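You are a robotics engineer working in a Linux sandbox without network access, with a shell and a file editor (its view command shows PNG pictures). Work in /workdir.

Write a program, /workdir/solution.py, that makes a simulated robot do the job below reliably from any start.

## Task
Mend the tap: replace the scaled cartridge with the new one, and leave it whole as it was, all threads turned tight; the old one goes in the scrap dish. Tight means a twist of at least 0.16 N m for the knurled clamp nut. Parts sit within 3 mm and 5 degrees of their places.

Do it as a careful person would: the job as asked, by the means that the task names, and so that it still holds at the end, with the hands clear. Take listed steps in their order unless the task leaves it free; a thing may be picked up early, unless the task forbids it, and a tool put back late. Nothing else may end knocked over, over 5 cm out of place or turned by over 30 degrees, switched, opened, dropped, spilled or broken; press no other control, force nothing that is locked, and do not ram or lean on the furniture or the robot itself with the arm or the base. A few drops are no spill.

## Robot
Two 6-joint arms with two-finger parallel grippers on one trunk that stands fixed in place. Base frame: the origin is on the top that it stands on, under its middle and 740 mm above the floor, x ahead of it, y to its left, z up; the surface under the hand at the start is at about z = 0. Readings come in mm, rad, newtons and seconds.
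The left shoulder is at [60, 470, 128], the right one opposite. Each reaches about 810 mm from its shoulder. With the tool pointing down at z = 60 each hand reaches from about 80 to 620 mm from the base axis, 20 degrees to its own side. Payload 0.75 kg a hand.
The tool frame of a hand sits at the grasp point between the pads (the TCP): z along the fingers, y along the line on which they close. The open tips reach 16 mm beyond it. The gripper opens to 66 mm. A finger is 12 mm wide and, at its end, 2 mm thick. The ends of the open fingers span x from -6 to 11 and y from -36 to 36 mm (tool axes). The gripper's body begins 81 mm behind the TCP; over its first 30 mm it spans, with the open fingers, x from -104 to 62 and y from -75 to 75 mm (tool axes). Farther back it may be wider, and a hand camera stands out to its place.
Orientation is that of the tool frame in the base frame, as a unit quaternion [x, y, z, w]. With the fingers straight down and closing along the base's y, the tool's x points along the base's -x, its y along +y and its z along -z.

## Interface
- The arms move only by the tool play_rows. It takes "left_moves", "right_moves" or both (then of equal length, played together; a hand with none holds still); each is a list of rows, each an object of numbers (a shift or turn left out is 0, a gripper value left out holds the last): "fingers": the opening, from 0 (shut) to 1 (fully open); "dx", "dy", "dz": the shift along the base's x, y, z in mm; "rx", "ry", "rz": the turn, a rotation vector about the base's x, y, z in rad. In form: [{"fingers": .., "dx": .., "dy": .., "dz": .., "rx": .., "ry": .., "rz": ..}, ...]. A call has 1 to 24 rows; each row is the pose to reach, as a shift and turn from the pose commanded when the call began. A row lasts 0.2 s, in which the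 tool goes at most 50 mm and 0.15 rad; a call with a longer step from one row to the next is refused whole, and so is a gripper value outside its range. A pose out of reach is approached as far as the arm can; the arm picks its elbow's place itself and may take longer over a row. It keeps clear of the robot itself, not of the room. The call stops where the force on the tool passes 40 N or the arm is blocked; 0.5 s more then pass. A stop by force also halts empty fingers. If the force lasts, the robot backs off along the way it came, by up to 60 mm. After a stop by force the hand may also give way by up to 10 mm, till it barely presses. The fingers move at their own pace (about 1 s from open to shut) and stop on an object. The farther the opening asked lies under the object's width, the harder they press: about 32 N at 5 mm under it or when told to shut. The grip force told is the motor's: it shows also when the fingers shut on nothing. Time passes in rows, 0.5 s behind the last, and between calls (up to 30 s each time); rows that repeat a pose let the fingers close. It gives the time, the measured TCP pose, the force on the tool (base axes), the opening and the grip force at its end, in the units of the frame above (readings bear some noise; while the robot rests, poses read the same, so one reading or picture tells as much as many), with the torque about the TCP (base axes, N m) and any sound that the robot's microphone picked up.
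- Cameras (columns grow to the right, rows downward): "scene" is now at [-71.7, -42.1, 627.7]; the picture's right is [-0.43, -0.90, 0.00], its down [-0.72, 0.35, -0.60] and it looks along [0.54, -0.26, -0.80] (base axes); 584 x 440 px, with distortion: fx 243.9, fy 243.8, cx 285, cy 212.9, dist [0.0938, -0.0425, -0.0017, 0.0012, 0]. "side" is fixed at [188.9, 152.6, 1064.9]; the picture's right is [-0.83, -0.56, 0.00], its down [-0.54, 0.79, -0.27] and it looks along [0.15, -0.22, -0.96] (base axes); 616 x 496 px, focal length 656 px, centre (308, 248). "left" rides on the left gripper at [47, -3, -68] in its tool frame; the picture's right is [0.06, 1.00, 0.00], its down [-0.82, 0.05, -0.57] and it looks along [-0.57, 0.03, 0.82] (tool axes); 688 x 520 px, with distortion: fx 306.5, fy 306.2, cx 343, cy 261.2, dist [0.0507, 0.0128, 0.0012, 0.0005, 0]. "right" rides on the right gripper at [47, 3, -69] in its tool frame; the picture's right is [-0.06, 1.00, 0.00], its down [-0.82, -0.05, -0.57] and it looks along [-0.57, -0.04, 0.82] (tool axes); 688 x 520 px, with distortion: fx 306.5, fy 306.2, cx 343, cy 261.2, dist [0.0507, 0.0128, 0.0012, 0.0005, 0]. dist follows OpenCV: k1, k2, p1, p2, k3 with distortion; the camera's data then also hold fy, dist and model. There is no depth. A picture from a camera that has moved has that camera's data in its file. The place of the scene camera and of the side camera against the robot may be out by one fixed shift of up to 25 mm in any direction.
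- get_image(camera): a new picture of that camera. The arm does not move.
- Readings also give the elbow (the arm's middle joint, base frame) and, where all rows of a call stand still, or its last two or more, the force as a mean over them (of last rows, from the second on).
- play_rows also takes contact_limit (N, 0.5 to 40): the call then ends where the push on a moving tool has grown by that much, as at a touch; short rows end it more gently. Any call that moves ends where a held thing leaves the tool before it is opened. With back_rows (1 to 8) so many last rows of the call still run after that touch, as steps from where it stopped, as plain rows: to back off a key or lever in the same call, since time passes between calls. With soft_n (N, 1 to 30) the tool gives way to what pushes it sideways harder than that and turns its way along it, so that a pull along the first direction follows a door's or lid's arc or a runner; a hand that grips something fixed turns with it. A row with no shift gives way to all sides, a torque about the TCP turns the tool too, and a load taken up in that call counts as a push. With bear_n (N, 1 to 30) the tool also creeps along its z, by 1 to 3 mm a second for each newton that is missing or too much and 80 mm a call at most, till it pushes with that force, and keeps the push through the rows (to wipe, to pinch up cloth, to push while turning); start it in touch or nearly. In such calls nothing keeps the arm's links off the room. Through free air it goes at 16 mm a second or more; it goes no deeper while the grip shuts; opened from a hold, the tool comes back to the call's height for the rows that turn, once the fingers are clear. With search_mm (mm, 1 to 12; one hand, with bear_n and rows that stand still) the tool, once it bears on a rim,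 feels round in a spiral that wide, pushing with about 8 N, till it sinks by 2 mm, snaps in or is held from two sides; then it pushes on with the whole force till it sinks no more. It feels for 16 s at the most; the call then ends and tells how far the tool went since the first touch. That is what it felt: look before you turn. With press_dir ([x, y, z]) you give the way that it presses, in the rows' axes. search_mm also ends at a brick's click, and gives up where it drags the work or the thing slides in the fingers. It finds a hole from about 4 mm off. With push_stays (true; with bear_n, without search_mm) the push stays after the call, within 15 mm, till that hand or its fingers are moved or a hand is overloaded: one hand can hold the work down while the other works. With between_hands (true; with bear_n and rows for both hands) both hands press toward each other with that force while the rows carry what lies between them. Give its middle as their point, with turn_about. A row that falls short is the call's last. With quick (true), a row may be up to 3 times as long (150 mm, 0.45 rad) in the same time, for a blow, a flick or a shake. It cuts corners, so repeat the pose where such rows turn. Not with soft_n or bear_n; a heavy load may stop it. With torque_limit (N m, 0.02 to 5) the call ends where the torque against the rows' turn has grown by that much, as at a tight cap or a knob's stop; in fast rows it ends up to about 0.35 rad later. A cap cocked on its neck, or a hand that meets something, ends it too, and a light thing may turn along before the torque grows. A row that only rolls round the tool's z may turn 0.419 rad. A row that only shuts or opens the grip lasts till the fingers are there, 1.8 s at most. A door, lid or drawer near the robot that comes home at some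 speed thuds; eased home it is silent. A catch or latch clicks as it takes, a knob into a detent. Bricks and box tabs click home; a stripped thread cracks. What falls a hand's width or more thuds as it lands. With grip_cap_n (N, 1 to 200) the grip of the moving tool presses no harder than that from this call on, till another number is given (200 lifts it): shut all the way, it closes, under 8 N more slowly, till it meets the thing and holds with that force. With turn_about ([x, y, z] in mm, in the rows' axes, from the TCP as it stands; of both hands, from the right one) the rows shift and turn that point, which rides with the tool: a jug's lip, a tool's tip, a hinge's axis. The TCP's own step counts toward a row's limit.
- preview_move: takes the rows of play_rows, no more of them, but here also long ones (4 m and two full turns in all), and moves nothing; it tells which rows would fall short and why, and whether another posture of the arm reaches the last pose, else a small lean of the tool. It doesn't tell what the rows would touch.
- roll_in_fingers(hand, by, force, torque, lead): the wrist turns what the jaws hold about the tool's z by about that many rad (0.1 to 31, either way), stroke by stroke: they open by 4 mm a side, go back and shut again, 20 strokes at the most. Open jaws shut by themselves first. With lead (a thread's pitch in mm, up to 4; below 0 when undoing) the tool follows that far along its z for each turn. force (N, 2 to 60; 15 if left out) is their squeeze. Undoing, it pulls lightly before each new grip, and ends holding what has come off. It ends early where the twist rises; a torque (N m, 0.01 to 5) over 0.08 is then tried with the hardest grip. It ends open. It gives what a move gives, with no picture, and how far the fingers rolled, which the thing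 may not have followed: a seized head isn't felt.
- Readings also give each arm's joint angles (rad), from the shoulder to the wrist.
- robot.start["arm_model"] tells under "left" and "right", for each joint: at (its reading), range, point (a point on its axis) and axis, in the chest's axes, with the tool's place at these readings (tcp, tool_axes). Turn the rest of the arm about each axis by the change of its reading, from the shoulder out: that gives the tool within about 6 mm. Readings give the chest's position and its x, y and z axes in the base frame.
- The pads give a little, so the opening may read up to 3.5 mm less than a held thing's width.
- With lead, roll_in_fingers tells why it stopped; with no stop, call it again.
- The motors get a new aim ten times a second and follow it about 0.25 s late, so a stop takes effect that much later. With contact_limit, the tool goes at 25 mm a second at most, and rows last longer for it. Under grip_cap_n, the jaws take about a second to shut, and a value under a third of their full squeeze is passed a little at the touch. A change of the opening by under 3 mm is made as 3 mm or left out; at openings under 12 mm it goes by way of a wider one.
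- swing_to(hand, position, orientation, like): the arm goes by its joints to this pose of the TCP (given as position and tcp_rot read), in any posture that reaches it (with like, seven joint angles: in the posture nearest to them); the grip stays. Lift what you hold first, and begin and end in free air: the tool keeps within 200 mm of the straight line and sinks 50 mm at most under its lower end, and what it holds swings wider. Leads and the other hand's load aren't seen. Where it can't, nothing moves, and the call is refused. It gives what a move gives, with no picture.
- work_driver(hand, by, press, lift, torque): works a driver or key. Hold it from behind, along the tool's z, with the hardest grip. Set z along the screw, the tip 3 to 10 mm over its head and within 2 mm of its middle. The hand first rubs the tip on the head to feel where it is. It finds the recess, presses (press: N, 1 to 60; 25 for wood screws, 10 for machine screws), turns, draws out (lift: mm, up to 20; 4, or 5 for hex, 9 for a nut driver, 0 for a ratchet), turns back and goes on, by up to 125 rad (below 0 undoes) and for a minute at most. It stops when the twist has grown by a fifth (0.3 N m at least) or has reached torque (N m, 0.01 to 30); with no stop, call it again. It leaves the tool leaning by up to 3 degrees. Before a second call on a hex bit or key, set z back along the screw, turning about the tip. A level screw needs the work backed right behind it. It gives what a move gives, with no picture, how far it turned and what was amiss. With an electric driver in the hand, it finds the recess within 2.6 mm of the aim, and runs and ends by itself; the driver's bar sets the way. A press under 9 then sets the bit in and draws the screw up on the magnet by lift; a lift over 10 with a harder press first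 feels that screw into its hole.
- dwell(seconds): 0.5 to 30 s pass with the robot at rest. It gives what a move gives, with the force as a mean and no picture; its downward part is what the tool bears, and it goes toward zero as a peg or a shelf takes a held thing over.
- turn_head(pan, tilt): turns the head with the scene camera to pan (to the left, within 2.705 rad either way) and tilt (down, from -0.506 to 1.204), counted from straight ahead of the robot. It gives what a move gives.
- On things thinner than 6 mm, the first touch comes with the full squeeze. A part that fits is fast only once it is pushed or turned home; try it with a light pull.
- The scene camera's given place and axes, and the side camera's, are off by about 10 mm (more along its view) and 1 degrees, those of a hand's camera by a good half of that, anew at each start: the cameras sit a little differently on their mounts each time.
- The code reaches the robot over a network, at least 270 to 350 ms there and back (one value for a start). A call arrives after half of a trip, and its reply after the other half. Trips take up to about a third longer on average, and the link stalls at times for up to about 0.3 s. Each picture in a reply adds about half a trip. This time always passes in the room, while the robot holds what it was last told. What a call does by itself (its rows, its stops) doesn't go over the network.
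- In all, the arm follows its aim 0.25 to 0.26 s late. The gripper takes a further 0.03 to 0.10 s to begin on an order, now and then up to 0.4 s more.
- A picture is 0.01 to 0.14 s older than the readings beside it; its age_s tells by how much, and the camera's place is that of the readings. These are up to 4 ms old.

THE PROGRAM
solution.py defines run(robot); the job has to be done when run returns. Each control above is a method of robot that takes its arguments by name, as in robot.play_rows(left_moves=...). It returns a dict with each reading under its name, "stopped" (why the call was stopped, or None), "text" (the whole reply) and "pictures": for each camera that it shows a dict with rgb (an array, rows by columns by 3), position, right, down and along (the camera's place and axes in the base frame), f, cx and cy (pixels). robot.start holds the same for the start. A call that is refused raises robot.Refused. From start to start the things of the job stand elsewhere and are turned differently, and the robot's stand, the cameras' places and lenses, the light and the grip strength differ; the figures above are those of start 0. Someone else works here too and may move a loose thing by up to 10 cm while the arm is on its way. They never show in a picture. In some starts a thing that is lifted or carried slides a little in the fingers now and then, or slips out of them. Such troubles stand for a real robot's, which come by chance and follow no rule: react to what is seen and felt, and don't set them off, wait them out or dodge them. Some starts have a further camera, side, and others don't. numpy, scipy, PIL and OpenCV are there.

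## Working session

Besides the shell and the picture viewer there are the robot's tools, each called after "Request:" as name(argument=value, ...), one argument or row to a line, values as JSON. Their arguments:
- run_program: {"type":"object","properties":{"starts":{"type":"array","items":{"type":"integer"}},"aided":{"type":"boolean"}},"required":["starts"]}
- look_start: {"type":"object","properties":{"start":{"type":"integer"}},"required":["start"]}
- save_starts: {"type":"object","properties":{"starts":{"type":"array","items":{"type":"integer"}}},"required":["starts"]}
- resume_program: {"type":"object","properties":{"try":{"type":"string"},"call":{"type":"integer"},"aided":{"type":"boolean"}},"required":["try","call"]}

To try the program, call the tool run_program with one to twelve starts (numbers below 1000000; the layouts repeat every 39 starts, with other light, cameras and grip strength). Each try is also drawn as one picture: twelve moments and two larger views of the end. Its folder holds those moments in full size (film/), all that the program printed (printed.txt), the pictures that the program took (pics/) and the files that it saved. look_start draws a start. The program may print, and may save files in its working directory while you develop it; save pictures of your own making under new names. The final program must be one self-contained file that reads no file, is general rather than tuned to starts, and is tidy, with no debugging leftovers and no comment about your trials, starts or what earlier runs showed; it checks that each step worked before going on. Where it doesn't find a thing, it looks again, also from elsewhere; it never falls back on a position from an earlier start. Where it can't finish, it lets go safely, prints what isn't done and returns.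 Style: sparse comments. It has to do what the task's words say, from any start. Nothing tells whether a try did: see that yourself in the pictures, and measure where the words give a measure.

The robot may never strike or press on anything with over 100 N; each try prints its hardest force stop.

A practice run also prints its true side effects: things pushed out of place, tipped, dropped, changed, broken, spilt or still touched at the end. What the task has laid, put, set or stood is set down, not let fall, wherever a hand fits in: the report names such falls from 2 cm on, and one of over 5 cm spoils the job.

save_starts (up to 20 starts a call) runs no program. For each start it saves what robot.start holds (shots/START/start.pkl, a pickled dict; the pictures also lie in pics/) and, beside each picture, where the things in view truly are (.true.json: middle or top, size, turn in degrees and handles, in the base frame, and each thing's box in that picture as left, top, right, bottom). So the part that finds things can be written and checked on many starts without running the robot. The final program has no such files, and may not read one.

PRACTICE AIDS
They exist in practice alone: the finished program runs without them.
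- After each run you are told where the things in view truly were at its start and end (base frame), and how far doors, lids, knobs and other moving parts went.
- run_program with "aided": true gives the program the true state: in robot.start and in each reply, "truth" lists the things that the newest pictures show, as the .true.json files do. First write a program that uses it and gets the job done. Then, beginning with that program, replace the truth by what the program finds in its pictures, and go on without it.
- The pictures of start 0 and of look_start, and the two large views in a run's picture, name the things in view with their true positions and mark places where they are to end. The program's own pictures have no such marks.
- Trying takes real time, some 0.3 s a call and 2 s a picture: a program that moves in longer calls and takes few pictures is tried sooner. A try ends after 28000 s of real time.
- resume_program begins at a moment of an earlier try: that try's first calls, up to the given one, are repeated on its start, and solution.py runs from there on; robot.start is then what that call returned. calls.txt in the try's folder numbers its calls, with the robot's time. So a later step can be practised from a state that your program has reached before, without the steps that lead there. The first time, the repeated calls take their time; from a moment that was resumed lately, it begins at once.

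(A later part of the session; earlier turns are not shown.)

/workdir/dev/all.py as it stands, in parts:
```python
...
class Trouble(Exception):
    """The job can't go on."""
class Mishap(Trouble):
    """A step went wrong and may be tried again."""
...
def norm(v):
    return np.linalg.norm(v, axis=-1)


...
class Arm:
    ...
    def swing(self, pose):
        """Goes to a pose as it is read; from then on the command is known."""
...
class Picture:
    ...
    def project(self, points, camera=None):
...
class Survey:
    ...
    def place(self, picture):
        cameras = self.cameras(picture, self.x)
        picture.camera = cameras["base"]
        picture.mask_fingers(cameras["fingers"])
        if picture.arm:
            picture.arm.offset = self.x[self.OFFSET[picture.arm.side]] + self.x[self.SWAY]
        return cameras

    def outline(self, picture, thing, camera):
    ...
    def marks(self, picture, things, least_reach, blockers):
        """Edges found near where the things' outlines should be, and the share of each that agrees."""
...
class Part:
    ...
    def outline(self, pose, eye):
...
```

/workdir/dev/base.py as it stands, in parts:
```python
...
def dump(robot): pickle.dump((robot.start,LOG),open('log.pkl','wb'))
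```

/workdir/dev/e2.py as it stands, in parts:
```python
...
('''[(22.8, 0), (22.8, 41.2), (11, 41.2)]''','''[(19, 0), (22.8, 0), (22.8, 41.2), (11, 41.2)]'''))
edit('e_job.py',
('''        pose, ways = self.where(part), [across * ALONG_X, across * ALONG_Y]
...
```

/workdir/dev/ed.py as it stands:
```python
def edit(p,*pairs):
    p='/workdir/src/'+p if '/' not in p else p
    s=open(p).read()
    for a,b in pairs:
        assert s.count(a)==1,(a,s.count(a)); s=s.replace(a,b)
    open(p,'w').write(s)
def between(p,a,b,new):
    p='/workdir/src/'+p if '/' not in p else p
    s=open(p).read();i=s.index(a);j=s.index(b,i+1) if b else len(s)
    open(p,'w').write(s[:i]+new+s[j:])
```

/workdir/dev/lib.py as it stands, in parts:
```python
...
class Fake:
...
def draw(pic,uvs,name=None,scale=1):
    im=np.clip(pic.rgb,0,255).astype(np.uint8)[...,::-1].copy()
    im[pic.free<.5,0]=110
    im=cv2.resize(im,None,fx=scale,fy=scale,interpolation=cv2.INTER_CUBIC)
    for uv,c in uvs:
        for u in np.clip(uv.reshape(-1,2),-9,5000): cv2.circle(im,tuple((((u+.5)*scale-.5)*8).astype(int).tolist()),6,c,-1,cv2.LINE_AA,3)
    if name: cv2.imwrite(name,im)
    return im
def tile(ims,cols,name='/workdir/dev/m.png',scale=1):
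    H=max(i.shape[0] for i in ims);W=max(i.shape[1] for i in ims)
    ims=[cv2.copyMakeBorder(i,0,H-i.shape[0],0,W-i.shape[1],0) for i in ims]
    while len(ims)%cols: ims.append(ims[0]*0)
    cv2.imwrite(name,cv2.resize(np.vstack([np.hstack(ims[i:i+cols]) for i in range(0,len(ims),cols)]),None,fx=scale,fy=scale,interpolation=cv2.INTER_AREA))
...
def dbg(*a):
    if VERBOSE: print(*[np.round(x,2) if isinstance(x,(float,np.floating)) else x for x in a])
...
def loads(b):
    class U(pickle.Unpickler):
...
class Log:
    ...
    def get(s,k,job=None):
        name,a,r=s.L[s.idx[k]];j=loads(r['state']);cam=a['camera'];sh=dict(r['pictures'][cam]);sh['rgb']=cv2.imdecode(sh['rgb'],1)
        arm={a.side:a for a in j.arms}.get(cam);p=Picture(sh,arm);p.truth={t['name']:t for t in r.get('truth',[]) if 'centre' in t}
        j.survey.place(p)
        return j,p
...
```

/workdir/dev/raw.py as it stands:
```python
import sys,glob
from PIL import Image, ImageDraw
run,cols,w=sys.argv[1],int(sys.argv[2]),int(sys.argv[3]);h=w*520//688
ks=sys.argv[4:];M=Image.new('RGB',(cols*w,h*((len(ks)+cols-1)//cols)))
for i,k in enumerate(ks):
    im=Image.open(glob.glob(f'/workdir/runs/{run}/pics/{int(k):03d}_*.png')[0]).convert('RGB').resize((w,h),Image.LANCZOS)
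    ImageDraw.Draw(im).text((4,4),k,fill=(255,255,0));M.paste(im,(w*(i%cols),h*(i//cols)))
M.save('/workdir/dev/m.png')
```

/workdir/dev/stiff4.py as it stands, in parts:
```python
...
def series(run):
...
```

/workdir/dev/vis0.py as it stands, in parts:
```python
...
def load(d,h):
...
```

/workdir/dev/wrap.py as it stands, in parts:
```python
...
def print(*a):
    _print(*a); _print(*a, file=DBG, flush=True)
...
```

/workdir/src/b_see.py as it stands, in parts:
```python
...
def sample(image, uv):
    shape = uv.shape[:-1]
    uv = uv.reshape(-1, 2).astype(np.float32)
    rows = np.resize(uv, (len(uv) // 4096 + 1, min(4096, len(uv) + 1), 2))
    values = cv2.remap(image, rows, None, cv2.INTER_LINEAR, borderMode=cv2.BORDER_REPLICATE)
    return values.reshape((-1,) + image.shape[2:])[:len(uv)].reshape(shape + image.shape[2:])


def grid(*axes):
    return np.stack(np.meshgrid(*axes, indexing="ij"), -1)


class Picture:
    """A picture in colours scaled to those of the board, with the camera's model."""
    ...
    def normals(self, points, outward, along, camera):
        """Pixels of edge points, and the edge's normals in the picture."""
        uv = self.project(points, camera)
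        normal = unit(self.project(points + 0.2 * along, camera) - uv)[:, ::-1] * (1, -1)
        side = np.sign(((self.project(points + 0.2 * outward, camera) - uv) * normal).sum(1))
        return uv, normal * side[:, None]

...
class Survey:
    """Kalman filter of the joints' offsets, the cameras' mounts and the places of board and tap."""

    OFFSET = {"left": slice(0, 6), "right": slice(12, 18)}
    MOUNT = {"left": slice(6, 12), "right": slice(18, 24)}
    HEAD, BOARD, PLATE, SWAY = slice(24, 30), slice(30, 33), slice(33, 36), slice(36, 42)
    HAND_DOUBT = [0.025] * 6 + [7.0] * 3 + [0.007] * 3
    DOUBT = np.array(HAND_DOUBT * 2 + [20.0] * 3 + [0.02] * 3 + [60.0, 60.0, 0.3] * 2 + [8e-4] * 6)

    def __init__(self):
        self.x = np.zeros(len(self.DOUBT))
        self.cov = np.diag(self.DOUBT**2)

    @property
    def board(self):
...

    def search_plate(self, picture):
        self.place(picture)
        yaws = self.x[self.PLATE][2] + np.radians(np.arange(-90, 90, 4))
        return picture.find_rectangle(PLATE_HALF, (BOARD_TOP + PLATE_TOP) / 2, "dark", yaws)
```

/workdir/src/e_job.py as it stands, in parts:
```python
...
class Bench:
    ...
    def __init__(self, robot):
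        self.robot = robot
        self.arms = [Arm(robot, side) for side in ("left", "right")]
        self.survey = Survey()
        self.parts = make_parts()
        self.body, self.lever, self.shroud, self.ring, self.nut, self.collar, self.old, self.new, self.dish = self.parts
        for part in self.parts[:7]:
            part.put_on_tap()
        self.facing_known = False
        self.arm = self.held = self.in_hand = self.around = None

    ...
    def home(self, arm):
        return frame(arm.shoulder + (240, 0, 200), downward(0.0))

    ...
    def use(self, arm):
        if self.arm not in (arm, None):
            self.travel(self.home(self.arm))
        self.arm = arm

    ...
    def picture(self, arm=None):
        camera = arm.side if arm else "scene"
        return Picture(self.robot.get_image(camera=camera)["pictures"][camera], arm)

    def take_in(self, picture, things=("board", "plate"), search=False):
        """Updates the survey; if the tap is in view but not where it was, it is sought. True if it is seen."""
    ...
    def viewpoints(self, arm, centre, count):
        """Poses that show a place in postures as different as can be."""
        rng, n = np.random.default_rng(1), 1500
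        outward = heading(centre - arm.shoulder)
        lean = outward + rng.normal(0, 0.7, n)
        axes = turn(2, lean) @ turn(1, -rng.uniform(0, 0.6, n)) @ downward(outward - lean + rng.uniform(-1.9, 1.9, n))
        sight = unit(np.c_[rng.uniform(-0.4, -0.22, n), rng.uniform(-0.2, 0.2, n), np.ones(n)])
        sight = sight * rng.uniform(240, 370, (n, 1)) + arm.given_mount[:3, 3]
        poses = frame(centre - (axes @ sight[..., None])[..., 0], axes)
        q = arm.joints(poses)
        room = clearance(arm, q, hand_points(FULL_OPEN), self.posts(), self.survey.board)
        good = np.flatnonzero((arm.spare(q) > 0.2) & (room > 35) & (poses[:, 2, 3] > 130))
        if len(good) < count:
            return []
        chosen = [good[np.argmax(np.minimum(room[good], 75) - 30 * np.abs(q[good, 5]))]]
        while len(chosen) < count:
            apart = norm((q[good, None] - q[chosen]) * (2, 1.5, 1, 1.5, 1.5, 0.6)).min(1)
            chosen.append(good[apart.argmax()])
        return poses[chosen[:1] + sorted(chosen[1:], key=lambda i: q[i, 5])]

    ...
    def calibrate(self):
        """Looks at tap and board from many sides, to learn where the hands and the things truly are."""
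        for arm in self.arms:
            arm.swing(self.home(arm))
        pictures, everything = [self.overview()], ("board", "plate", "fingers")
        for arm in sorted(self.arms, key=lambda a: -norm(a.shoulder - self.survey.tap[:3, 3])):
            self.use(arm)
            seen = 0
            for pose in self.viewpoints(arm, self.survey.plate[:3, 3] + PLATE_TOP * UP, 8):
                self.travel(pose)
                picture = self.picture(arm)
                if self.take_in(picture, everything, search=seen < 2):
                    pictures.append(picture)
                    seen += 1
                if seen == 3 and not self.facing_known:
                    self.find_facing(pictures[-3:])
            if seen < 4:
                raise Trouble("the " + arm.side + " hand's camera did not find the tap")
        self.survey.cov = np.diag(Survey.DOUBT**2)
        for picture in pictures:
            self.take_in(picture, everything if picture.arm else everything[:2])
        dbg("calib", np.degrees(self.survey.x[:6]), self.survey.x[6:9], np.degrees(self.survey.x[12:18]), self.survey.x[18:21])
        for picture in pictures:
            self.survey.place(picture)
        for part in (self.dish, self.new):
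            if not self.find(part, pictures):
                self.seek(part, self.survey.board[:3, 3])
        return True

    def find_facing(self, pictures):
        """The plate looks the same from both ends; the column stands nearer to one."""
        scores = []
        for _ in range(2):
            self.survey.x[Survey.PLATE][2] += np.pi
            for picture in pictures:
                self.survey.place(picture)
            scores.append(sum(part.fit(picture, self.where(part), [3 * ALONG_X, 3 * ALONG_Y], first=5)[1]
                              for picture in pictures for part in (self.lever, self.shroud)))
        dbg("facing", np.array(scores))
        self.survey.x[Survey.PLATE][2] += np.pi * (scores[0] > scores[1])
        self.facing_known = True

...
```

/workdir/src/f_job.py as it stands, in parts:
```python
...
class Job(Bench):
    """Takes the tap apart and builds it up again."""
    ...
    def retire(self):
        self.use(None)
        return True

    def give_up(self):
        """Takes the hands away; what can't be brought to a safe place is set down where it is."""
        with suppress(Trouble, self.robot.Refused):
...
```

```bash
cd /workdir/dev; cat > t45.py <<'E'
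from lib import *
G=Log('043_start308');ims=[]
for k in (10,11,12,14):
    j,_=G.get(k+1);j0,p=G.get(k);p.arm=j.arms[0]
    S=j.survey;cams=S.place(p);U=[]
    m,sh=S.marks(p,('board','plate','fingers'),3,j.standing);print(k,sh,S.x[6:9],np.degrees(S.x[:6]))
    for t in m:
        U.append((p.project(S.outline(p,t,cams[t])[0],cams[t]),(0,0,255)));U.append((m[t][1],(0,255,255)))
    p.free[:]=1;ims.append(draw(p,U,scale=1.4))
tile(ims,2)
E
python3 t45.py
```

```text
10 {'board': (np.int64(59), np.int64(67)), 'plate': (np.int64(60), np.int64(65)), 'fingers': (np.int64(5), np.int64(36))} [-0.62 -5.92 13.72] [ 2.37  0.45 -2.25 -2.65  0.05 -0.63]
11 {'board': (np.int64(0), np.int64(56)), 'plate': (np.int64(6), np.int64(55)), 'fingers': (np.int64(5), np.int64(36))} [-0.62 -5.92 13.72] [ 2.37  0.45 -2.25 -2.65  0.05 -0.63]
12 {'board': (np.int64(47), np.int64(84)), 'plate': (np.int64(41), np.int64(63)), 'fingers': (np.int64(4), np.int64(36))} [-0.18 -6.27 13.6 ] [ 2.05  1.19 -2.83 -2.79  0.17 -0.9 ]
14 {'board': (np.int64(28), np.int64(58)), 'plate': (np.int64(8), np.int64(82)), 'fingers': (np.int64(3), np.int64(36))} [-0.01 -6.45 13.32] [ 1.99  1.72 -3.24 -2.81  0.23 -0.99]
```

View /workdir/dev/m.png

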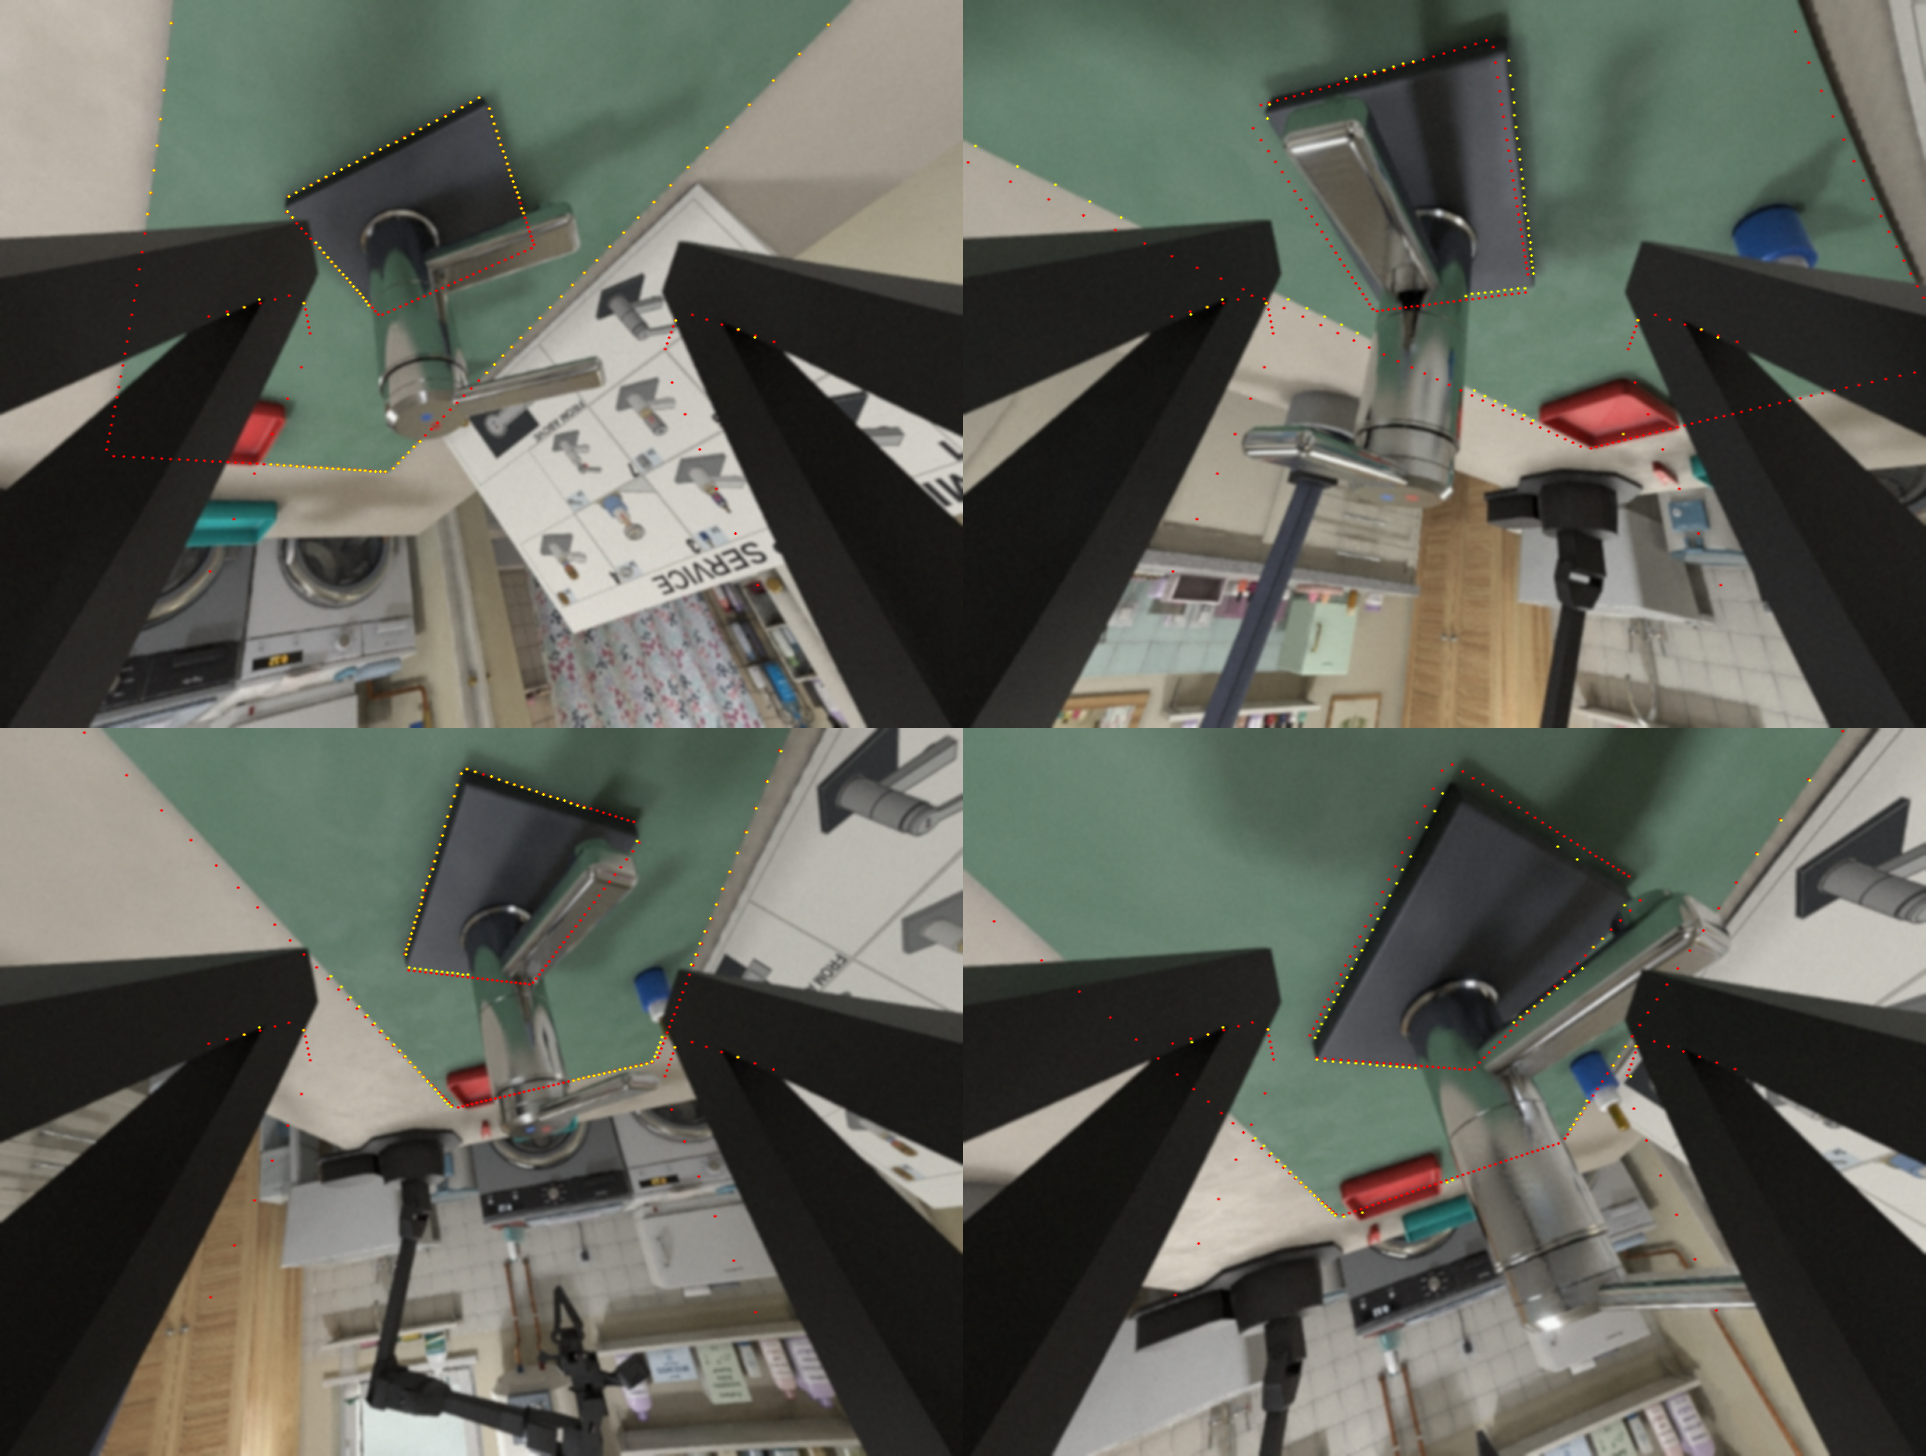

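```bash
cd /workdir/dev; python3 - <<'E'
from ed import *
edit('b_see.py',('''    def search_plate(self, picture):
''','''    def search_mount(self, picture):
        """Finds roughly where a camera sits on its hand, by the dark fingers in its picture."""
        span, mount = np.arange(-24, 25, 1.5), picture.arm.given_mount
        shifts = grid(span, span, span).reshape(-1, 1, 3)
        points, outward, along = self.outline(picture, "fingers", mount)
        across = 5 * picture.normals(points, outward, along, mount)[1]
        uv, light = picture.project(points - shifts @ mount[:3, :3].T, mount), np.clip(picture.grey, 35, 95)
        contrast = (sample(light, uv + across) - sample(light, uv - across)).mean(1)
        dbg("   mount", contrast.max(), shifts[contrast >= contrast.max() - 3].mean(0)[0])
        self.x[self.MOUNT[picture.arm.side]][:3] = shifts[contrast >= contrast.max() - 3].mean(0)[0]
        self.last = shifts[:, 0], contrast

    def search_plate(self, picture):
'''))
E
cat > t46.py <<'E'
from lib import *
cal={}
for d in sorted(glob.glob('/workdir/runs/0[234]*/ck01_*.pkl')):
    run=d.split('/')[-2]
    if run<'025' or not glob.glob(f'/workdir/runs/{run}/ck00*'): continue
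    G=Log(run);P=[]
    for k in range(1,18):
        name,a,r=G.L[G.idx[k]];j=loads(r['state']);cam=a['camera'];arm={a.side:a for a in j.arms}.get(cam)
        P.append((cam,r['pictures'][cam],arm and arm.reading,arm and arm.width))
    cal[run]=({k:v for k,v in G.start.items()},P,loads(open(d,'rb').read())[0].survey.x)
pickle.dump(cal,open('cal.pkl','wb'))
E
python3 t46.py; cat > t47.py <<'E'
from lib import *
cal=pickle.load(open('cal.pkl','rb'));np.set_printoptions(precision=1)
def pic(j,e):
    cam,sh,q,w=e;arm={a.side:a for a in j.arms}.get(cam)
    if arm: arm.reading,arm.width=q,w
    return Picture(dict(sh,rgb=cv2.imdecode(sh['rgb'],1)),arm)
if __name__=='__main__':
  for run,(st,P,x) in cal.items():
    j=Job(Fake(st));S=j.survey;o=[]
    for k in (1,9):
        p=pic(j,P[k]);t=time.time();S.search_mount(p);m=S.MOUNT[p.arm.side];sh,c=S.last
        o+=[x[m][:3],'err',S.x[m][:3]-x[m][:3],'%.0f/%.0f'%(c.max(),c[norm((sh-S.x[m][:3])[:,:2])>6].max())]
    print(run[9:],*o)
  print(time.time()-t,p.arm.given_mount[:3,3])
E
python3 t47.py
```

```text
Traceback (most recent call last):
  File "/workdir/dev/t46.py", line 6, in <module>
    G=Log(run);P=[]
  File "/workdir/dev/lib.py", line 52, in __init__
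    s.start,s.L=pickle.loads(b''.join(open(f,'rb').read() for f in sorted(glob.glob(glob.glob(f'/workdir/runs/{run}*')[0]+'/log.pkl*'))))
                ~~~~~~~~~~~~^^^^^^^^^^^^^^^^^^^^^^^^^^^^^^^^^^^^^^^^^^^^^^^^^^^^^^^^^^^^^^^^^^^^^^^^^^^^^^^^^^^^^^^^^^^^^^^^^^^^^^^^^^^^^
EOFError: Ran out of input
Traceback (most recent call last):
  File "/workdir/dev/t47.py", line 2, in <module>
    cal=pickle.load(open('cal.pkl','rb'));np.set_printoptions(precision=1)
                    ~~~~^^^^^^^^^^^^^^^^
FileNotFoundError: [Errno 2] No such file or directory: 'cal.pkl'
```

```bash
cd /workdir/dev; sed -i "s#if run<'025' or#if run<'025' or not glob.glob(f'/workdir/runs/{run}/log.pkl*') or#" t46.py; python3 t46.py; python3 t47.py
```

```text
59 [-3.  -0.7 -3. ] err [-0.  -0.2 -0.3] 48/28 [1.  0.6 9.3] err [ 0.5 -0.6 -0.3] 55/29
103 [ 8.2 -0.2  2.4] err [0.8 0.6 0.2] 53/29 [5.5 1.7 1.5] err [ 0.5  0.2 -0.3] 54/28
111 [-3.9  0.8  0.4] err [-0.6 -0.1  0.4] 46/26 [-2.5  2.4 -4. ] err [0.2 0.2 0.3] 44/28
112 [  3.9  -2.7 -11.1] err [ 0.6 -0.7  0.4] 53/26 [-3.   0.3 -7.7] err [-0.   0.3  0. ] 57/30
47 [-1.7  0.5  4.7] err [ 0.2 -0.5  0.6] 52/33 [ 3.2 -8.6  3.1] err [-0.2  0.6 -0.3] 46/27
62 [ 4.4  1.3 -2.3] err [-1.4 -0.4  0.2] 55/28 [-5.5  0.8  9.3] err [-0.5 -0.3 -0.3] 50/29
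111 [-3.9  0.8  0.4] err [-0.6 -0.   0.4] 42/26 [-2.6  2.4 -3.9] err [0.4 0.6 0.2] 47/30
122 [  3.3   7.9 -17.4] err [ 0.7  0.4 -0.3] 45/29 [ 3.3 -1.9 -1.5] err [0.2 0.4 0.5] 52/28
127 [-1.4 -4.1 -0.2] err [-0.1  1.1 -1.3] 52/28 [ -3.    0.2 -10.3] err [0.9 0.5 0. ] 47/27
137 [  0.9  -0.2 -13.6] err [ 0.5 -0.9  0.2] 47/26 [-5.7  0.9 -9.5] err [-0.3  0.4 -0.2] 49/29
145 [-4.2  1.1  2.9] err [-0.   0.6 -0.9] 47/31 [ 2.6 -3.5 -2.3] err [0.4 0.  0.3] 50/27
150 [-1.9 -1.2  1. ] err [-1.1 -0.3  0.5] 46/27 [ -0.1   3.6 -10.1] err [-0.4 -0.6  0.6] 49/29
151 [  1.   -3.4 -11. ] err [-1.  -0.4 -0.3] 55/31 [-0.   7.  -2.2] err [ 0.  -0.1  0.1] 56/29
159 [ 0.7 -1.8 10.6] err [ 0.   0.3 -0.1] 54/31 [-0.6  3.1  1.2] err [ 0.6 -0.1 -0.4] 49/32
189 [2.  0.9 3.1] err [-0.5 -0.4 -0.1] 44/32 [1.6 0.1 2.4] err [ 1.4 -1.6  0.6] 49/27
43 [-3.8 -0.  -1.9] err [-0.7  0.  -0.8] 55/33 [ 6.7 -5.4 -3.3] err [ 0.4  0.6 -0. ] 54/29
46 [ 6.4 -2.   1.2] err [ 1.1 -0.5  0.3] 57/29 [ 0.5 -5.2 -8.7] err [ 0.4 -0.1 -0.1] 57/29
48 [ 0.4 -2.   5.5] err [-0.4  0.1 -0.2] 54/29 [ 3.6 -1.  -1.3] err [-0.1 -0.5  0.3] 49/27
50 [-1.   6.1  0.4] err [ 1.   0.7 -0.4] 53/37 [-0.4 -3.5  8.7] err [ 0.4 -1.   0.3] 54/30
51 [ 5.4  2.7 -0.3] err [-0.9 -0.2  0.3] 55/30 [ 6.7  6.1 -4.2] err [-0.7 -0.5  0.1] 52/36
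52 [ 1.7  2.6 12.4] err [-0.2 -1.1 -0.4] 50/29 [  8.2  -3.2 -14. ] err [-0.2 -0.5  0.3] 47/28
200 [2.3 4.7 3.8] err [ 0.7  0.5 -0. ] 50/35 [ 5.4 -4.8 -6.1] err [-0.9  0.3 -0.6] 46/23
228 [ 7.1  4.2 10.5] err [ 0.4 -0.2 -0. ] 47/31 [-2.  -4.4  7.6] err [-1.   0.6 -0.1] 52/30
237 [1.7 6.5 2.2] err [-0.2  1.   0. ] 52/31 [ 4.2 -4.8  4.9] err [-0.4  0.3 -0.4] 53/31
259 [ 0.5  2.7 -8.7] err [ 1.3  1.1 -0.3] 52/35 [-4.2  1.2 -0.2] err [-0.3  0.3  0.2] 55/30
308 [5.1 4.3 7.2] err [-0.   1.1  0.3] 44/26 [ 0.7 -7.4 16.8] err [-2.2 13.4 -4. ] 52/31
0.13398289680480957 [ 46.5  -4.3 -67.5]
```

```bash
cd /workdir/dev; python3 - <<'E'
from ed import *
edit('b_see.py',('''        self.last = shifts[:, 0], contrast
''',''),('[0.025] * 6 + [7.0] * 3','[0.025] * 6 + [2.0] * 3'))
edit('e_job.py',('''                picture = self.picture(arm)
                if self.take_in(''','''                picture = self.picture(arm)
                if not seen:
                    self.survey.search_mount(picture)
                if self.take_in('''))
E
cat > t48.py <<'E'
from lib import *
from t47 import cal,pic
import multiprocessing as mp
def one(a):
    run,old=a
    st,P,x=cal[run];j=Job(Fake(st));it=iter(P);j.robot.turn_head=lambda **k:0
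    for a in j.arms: a.swing=lambda p:0
    j.travel=lambda *a:0;j.viewpoints=lambda *a:[0]*8;pics=[]
    if old: j.survey.search_mount=lambda p:0;Survey.DOUBT[[6,7,8,18,19,20]]=7;j.survey.cov=np.diag(Survey.DOUBT**2)
    def picture(arm=None): pics.append(pic(j,next(it)));return pics[-1]
    j.picture=picture;j.calibrate();S=j.survey;o=[]
    for arm in j.arms:
        sh=[S.marks(p,('board','plate','fingers'),2.5,j.standing)[1] for p in pics if p.arm is arm]
        o.append([round(float(sum(s[t][0] for s in sh)/sum(s[t][1] for s in sh)),2) for t in('board','plate','fingers')])
    d=np.abs(S.x-x)
    return run[9:],o,'dq %.1f dm %.2f'%(1e3*max(d[:6].max(),d[12:18].max()),max(d[6:9].max(),d[18:21].max()))
if __name__=='__main__':
    cv2.setNumThreads(1)
    with mp.Pool(4,maxtasksperchild=1) as P:
        for r in P.imap(one,[(r,0) for r in cal]+[('043_start308',1)]): print(*r)
E
OMP_NUM_THREADS=1 python3 t48.py
```

```text
59 [[0.86, 0.98, 0.97], [0.96, 0.94, 0.97]] dq 0.1 dm 0.00
103 [[0.79, 0.8, 0.95], [0.77, 0.93, 0.96]] dq 0.1 dm 0.00
111 [[0.92, 0.95, 0.93], [0.94, 0.82, 0.93]] dq 0.0 dm 0.00
112 [[0.81, 0.8, 0.98], [0.78, 0.76, 0.92]] dq 1.6 dm 0.07
47 [[0.85, 0.86, 0.94], [0.84, 0.96, 0.95]] dq 0.0 dm 0.00
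62 [[0.85, 0.91, 0.95], [0.93, 0.88, 0.97]] dq 0.1 dm 0.00
111 [[0.91, 0.93, 0.93], [0.95, 0.89, 0.95]] dq 0.0 dm 0.00
122 [[0.67, 0.76, 0.97], [0.7, 0.82, 0.94]] dq 1.0 dm 0.02
127 [[0.76, 0.84, 0.99], [0.81, 0.75, 0.95]] dq 0.0 dm 0.00
137 [[0.94, 0.97, 0.94], [0.95, 0.91, 0.97]] dq 0.2 dm 0.00
145 [[0.88, 0.86, 0.98], [0.95, 0.94, 0.96]] dq 0.0 dm 0.00
150 [[0.89, 0.9, 0.96], [0.94, 0.88, 0.93]] dq 0.1 dm 0.00
151 [[0.83, 0.9, 0.95], [0.86, 0.79, 0.91]] dq 0.0 dm 0.00
159 [[0.89, 0.74, 0.95], [0.89, 0.93, 0.95]] dq 0.1 dm 0.00
189 [[0.89, 0.88, 0.94], [0.95, 0.94, 0.98]] dq 0.0 dm 0.00
43 [[0.81, 0.7, 0.98], [0.81, 0.86, 0.97]] dq 0.0 dm 0.00
46 [[0.85, 0.78, 0.98], [0.99, 0.91, 0.98]] dq 0.0 dm 0.00
48 [[0.86, 0.9, 0.97], [0.85, 1.0, 0.98]] dq 0.0 dm 0.00
50 [[0.89, 0.87, 0.99], [0.98, 0.94, 0.97]] dq 0.0 dm 0.00
51 [[0.85, 0.77, 0.92], [0.98, 0.93, 0.95]] dq 0.1 dm 0.00
52 [[0.87, 0.92, 0.98], [0.9, 0.9, 0.91]] dq 0.0 dm 0.00
200 [[0.56, 0.75, 0.97], [0.56, 0.71, 0.64]] dq 0.1 dm 0.01
228 [[0.86, 0.9, 0.94], [0.96, 0.91, 0.95]] dq 0.6 dm 0.04
237 [[0.92, 0.9, 0.97], [0.85, 0.93, 0.97]] dq 0.1 dm 0.00
259 [[0.82, 0.85, 0.92], [0.77, 0.97, 0.99]] dq 0.0 dm 0.00
308 [[0.92, 0.88, 0.88], [0.87, 0.79, 0.92]] dq 56.1 dm 13.97
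308 [[0.22, 0.21, 0.1], [0.86, 0.0, 0.92]] dq 1.1 dm 0.04
```

```bash
cd /workdir/dev; python3 - <<'E'
from ed import *
edit('e_job.py',('''        for arm in self.arms:
            arm.swing(self.home(arm))
''','''        self.use(None)
        self.survey, self.facing_known = Survey(), False
        for arm in self.arms:
            arm.swing(self.home(arm))
'''),('''                raise Trouble("the " + arm.side + " hand's camera did not find the tap")''','''                raise Mishap("the " + arm.side + " hand's camera did not find the tap")'''),
('''        for picture in pictures:
            self.survey.place(picture)
        for part in (self.dish, self.new):''','''        self.check_survey(pictures)
        for part in (self.dish, self.new):'''),
('''    def find_facing(self''','''    def check_survey(self, pictures):
        counts = np.array([self.survey.marks(picture, ["board"], 2.5, list)[1]["board"] for picture in pictures])
        for arm in self.arms:
            agree, shown = counts[[picture.arm is arm for picture in pictures]].sum(0)
            if agree < 0.33 * shown:
                raise Mishap("the " + arm.side + " hand's pictures don't agree with each other")

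    def find_facing(self'''),
('rng, n = np.random.default_rng(1), 1500','rng, n = self.rng, 1500'),
('''        self.survey = Survey()
''','''        self.survey, self.rng = Survey(), np.random.default_rng(1)
'''))
E
sed -i "s/\[(r,0) for r in cal\]+/[(r,0) for r in cal if r[9:] in('200','122','308')]+/" t48.py; OMP_NUM_THREADS=1 python3 t48.py 2>&1 | grep -v '^ ' | tail; cd ..; python3 - <<'E'
import glob
L=[l.split() for l in open('runs/042_start304/calls.txt')];P=sorted(glob.glob('runs/042_start304/pics/*.png'));P=[p for p in P if '/000_' not in p]
c=[int(l[0]) for l in L if l[-1]=='get_image']
print([(a,p.split('/')[-1][:3]) for a,p in zip(c,P) if 285<a<335 or 425<a<470])
E
```

```text
122 [[0.67, 0.76, 0.97], [0.7, 0.82, 0.94]] dq 1.0 dm 0.02
200 [[0.56, 0.75, 0.97], [0.56, 0.71, 0.64]] dq 0.1 dm 0.01
308 [[0.92, 0.88, 0.88], [0.87, 0.79, 0.92]] dq 56.1 dm 13.97
308 [[0.92, 0.88, 0.88], [0.87, 0.79, 0.92]] dq 56.1 dm 13.97
[(296, '337'), (325, '367'), (330, '373'), (334, '377'), (432, '480'), (458, '507'), (461, '510'), (465, '514'), (469, '518')]
```

```bash
cd /workdir; python3 dev/raw.py 042_start304 3 500 337 367 480 507 510 514; sed -n '310,326p;440,459p' runs/042_start304/calls.txt | awk '{printf "%s:%s ", $1,$2}'
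```

```text
310:563.7 311:565.1 312:566.6 313:568.0 314:569.4 315:570.8 316:572.3 317:573.7 318:575.1 319:576.5 320:577.8 321:579.3 322:580.5 323:582.4 324:584.5 325:584.8 326:586.6 440:791.8 441:793.0 442:794.3 443:795.5 444:797.0 445:798.2 446:799.4 447:800.6 448:801.9 449:803.1 450:804.3 451:805.5 452:807.2 453:808.6 454:810.0 455:811.2 456:812.8 457:815.0 458:815.3 459:816.8 
```

View /workdir/dev/m.png

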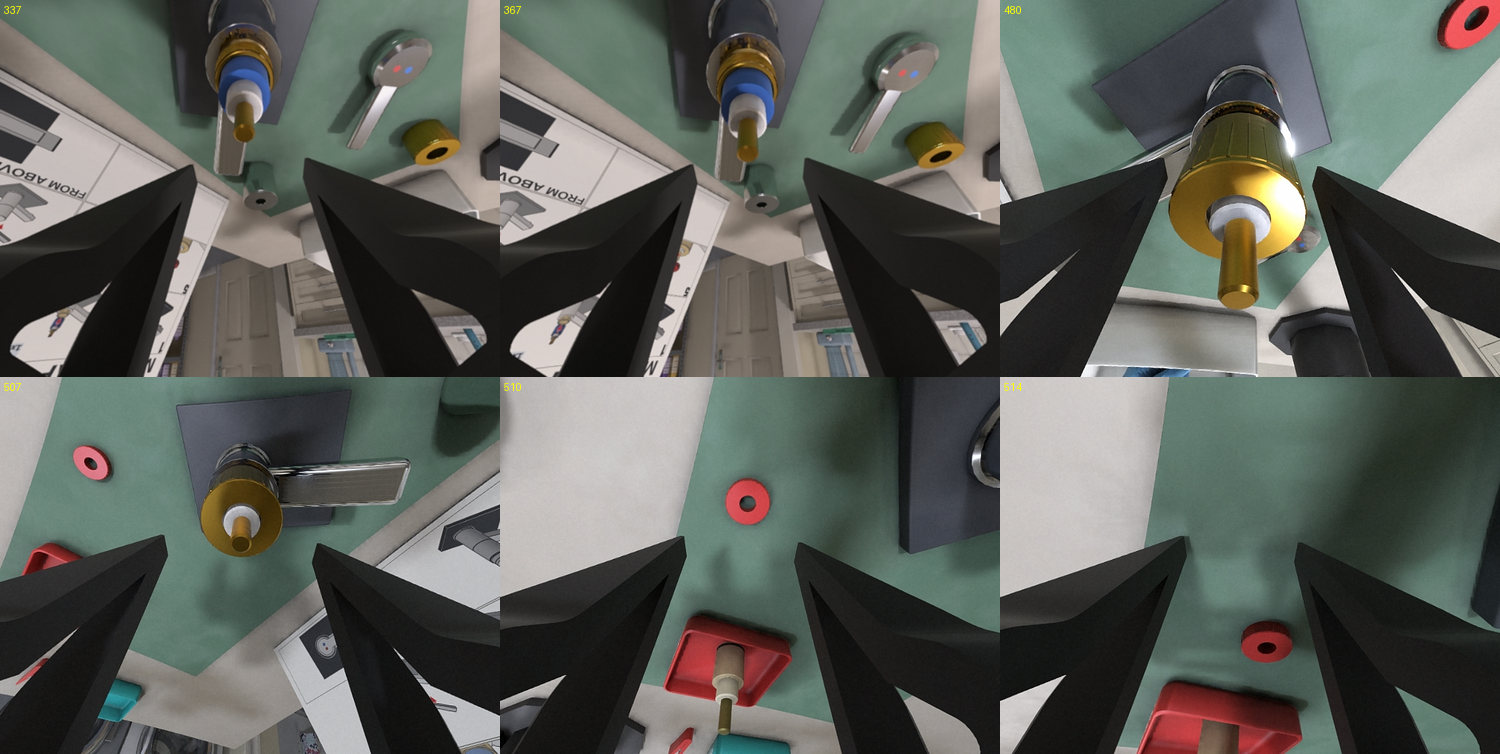

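```bash
cd /workdir; python3 dev/final.py; rm -rf src_bak44; cp -r src src_bak44; cp solution.py solution_044.py
```

```text
1797 lines; longest 120 over 120: 0 docstrings 79 comments 8
unused ['run']
```

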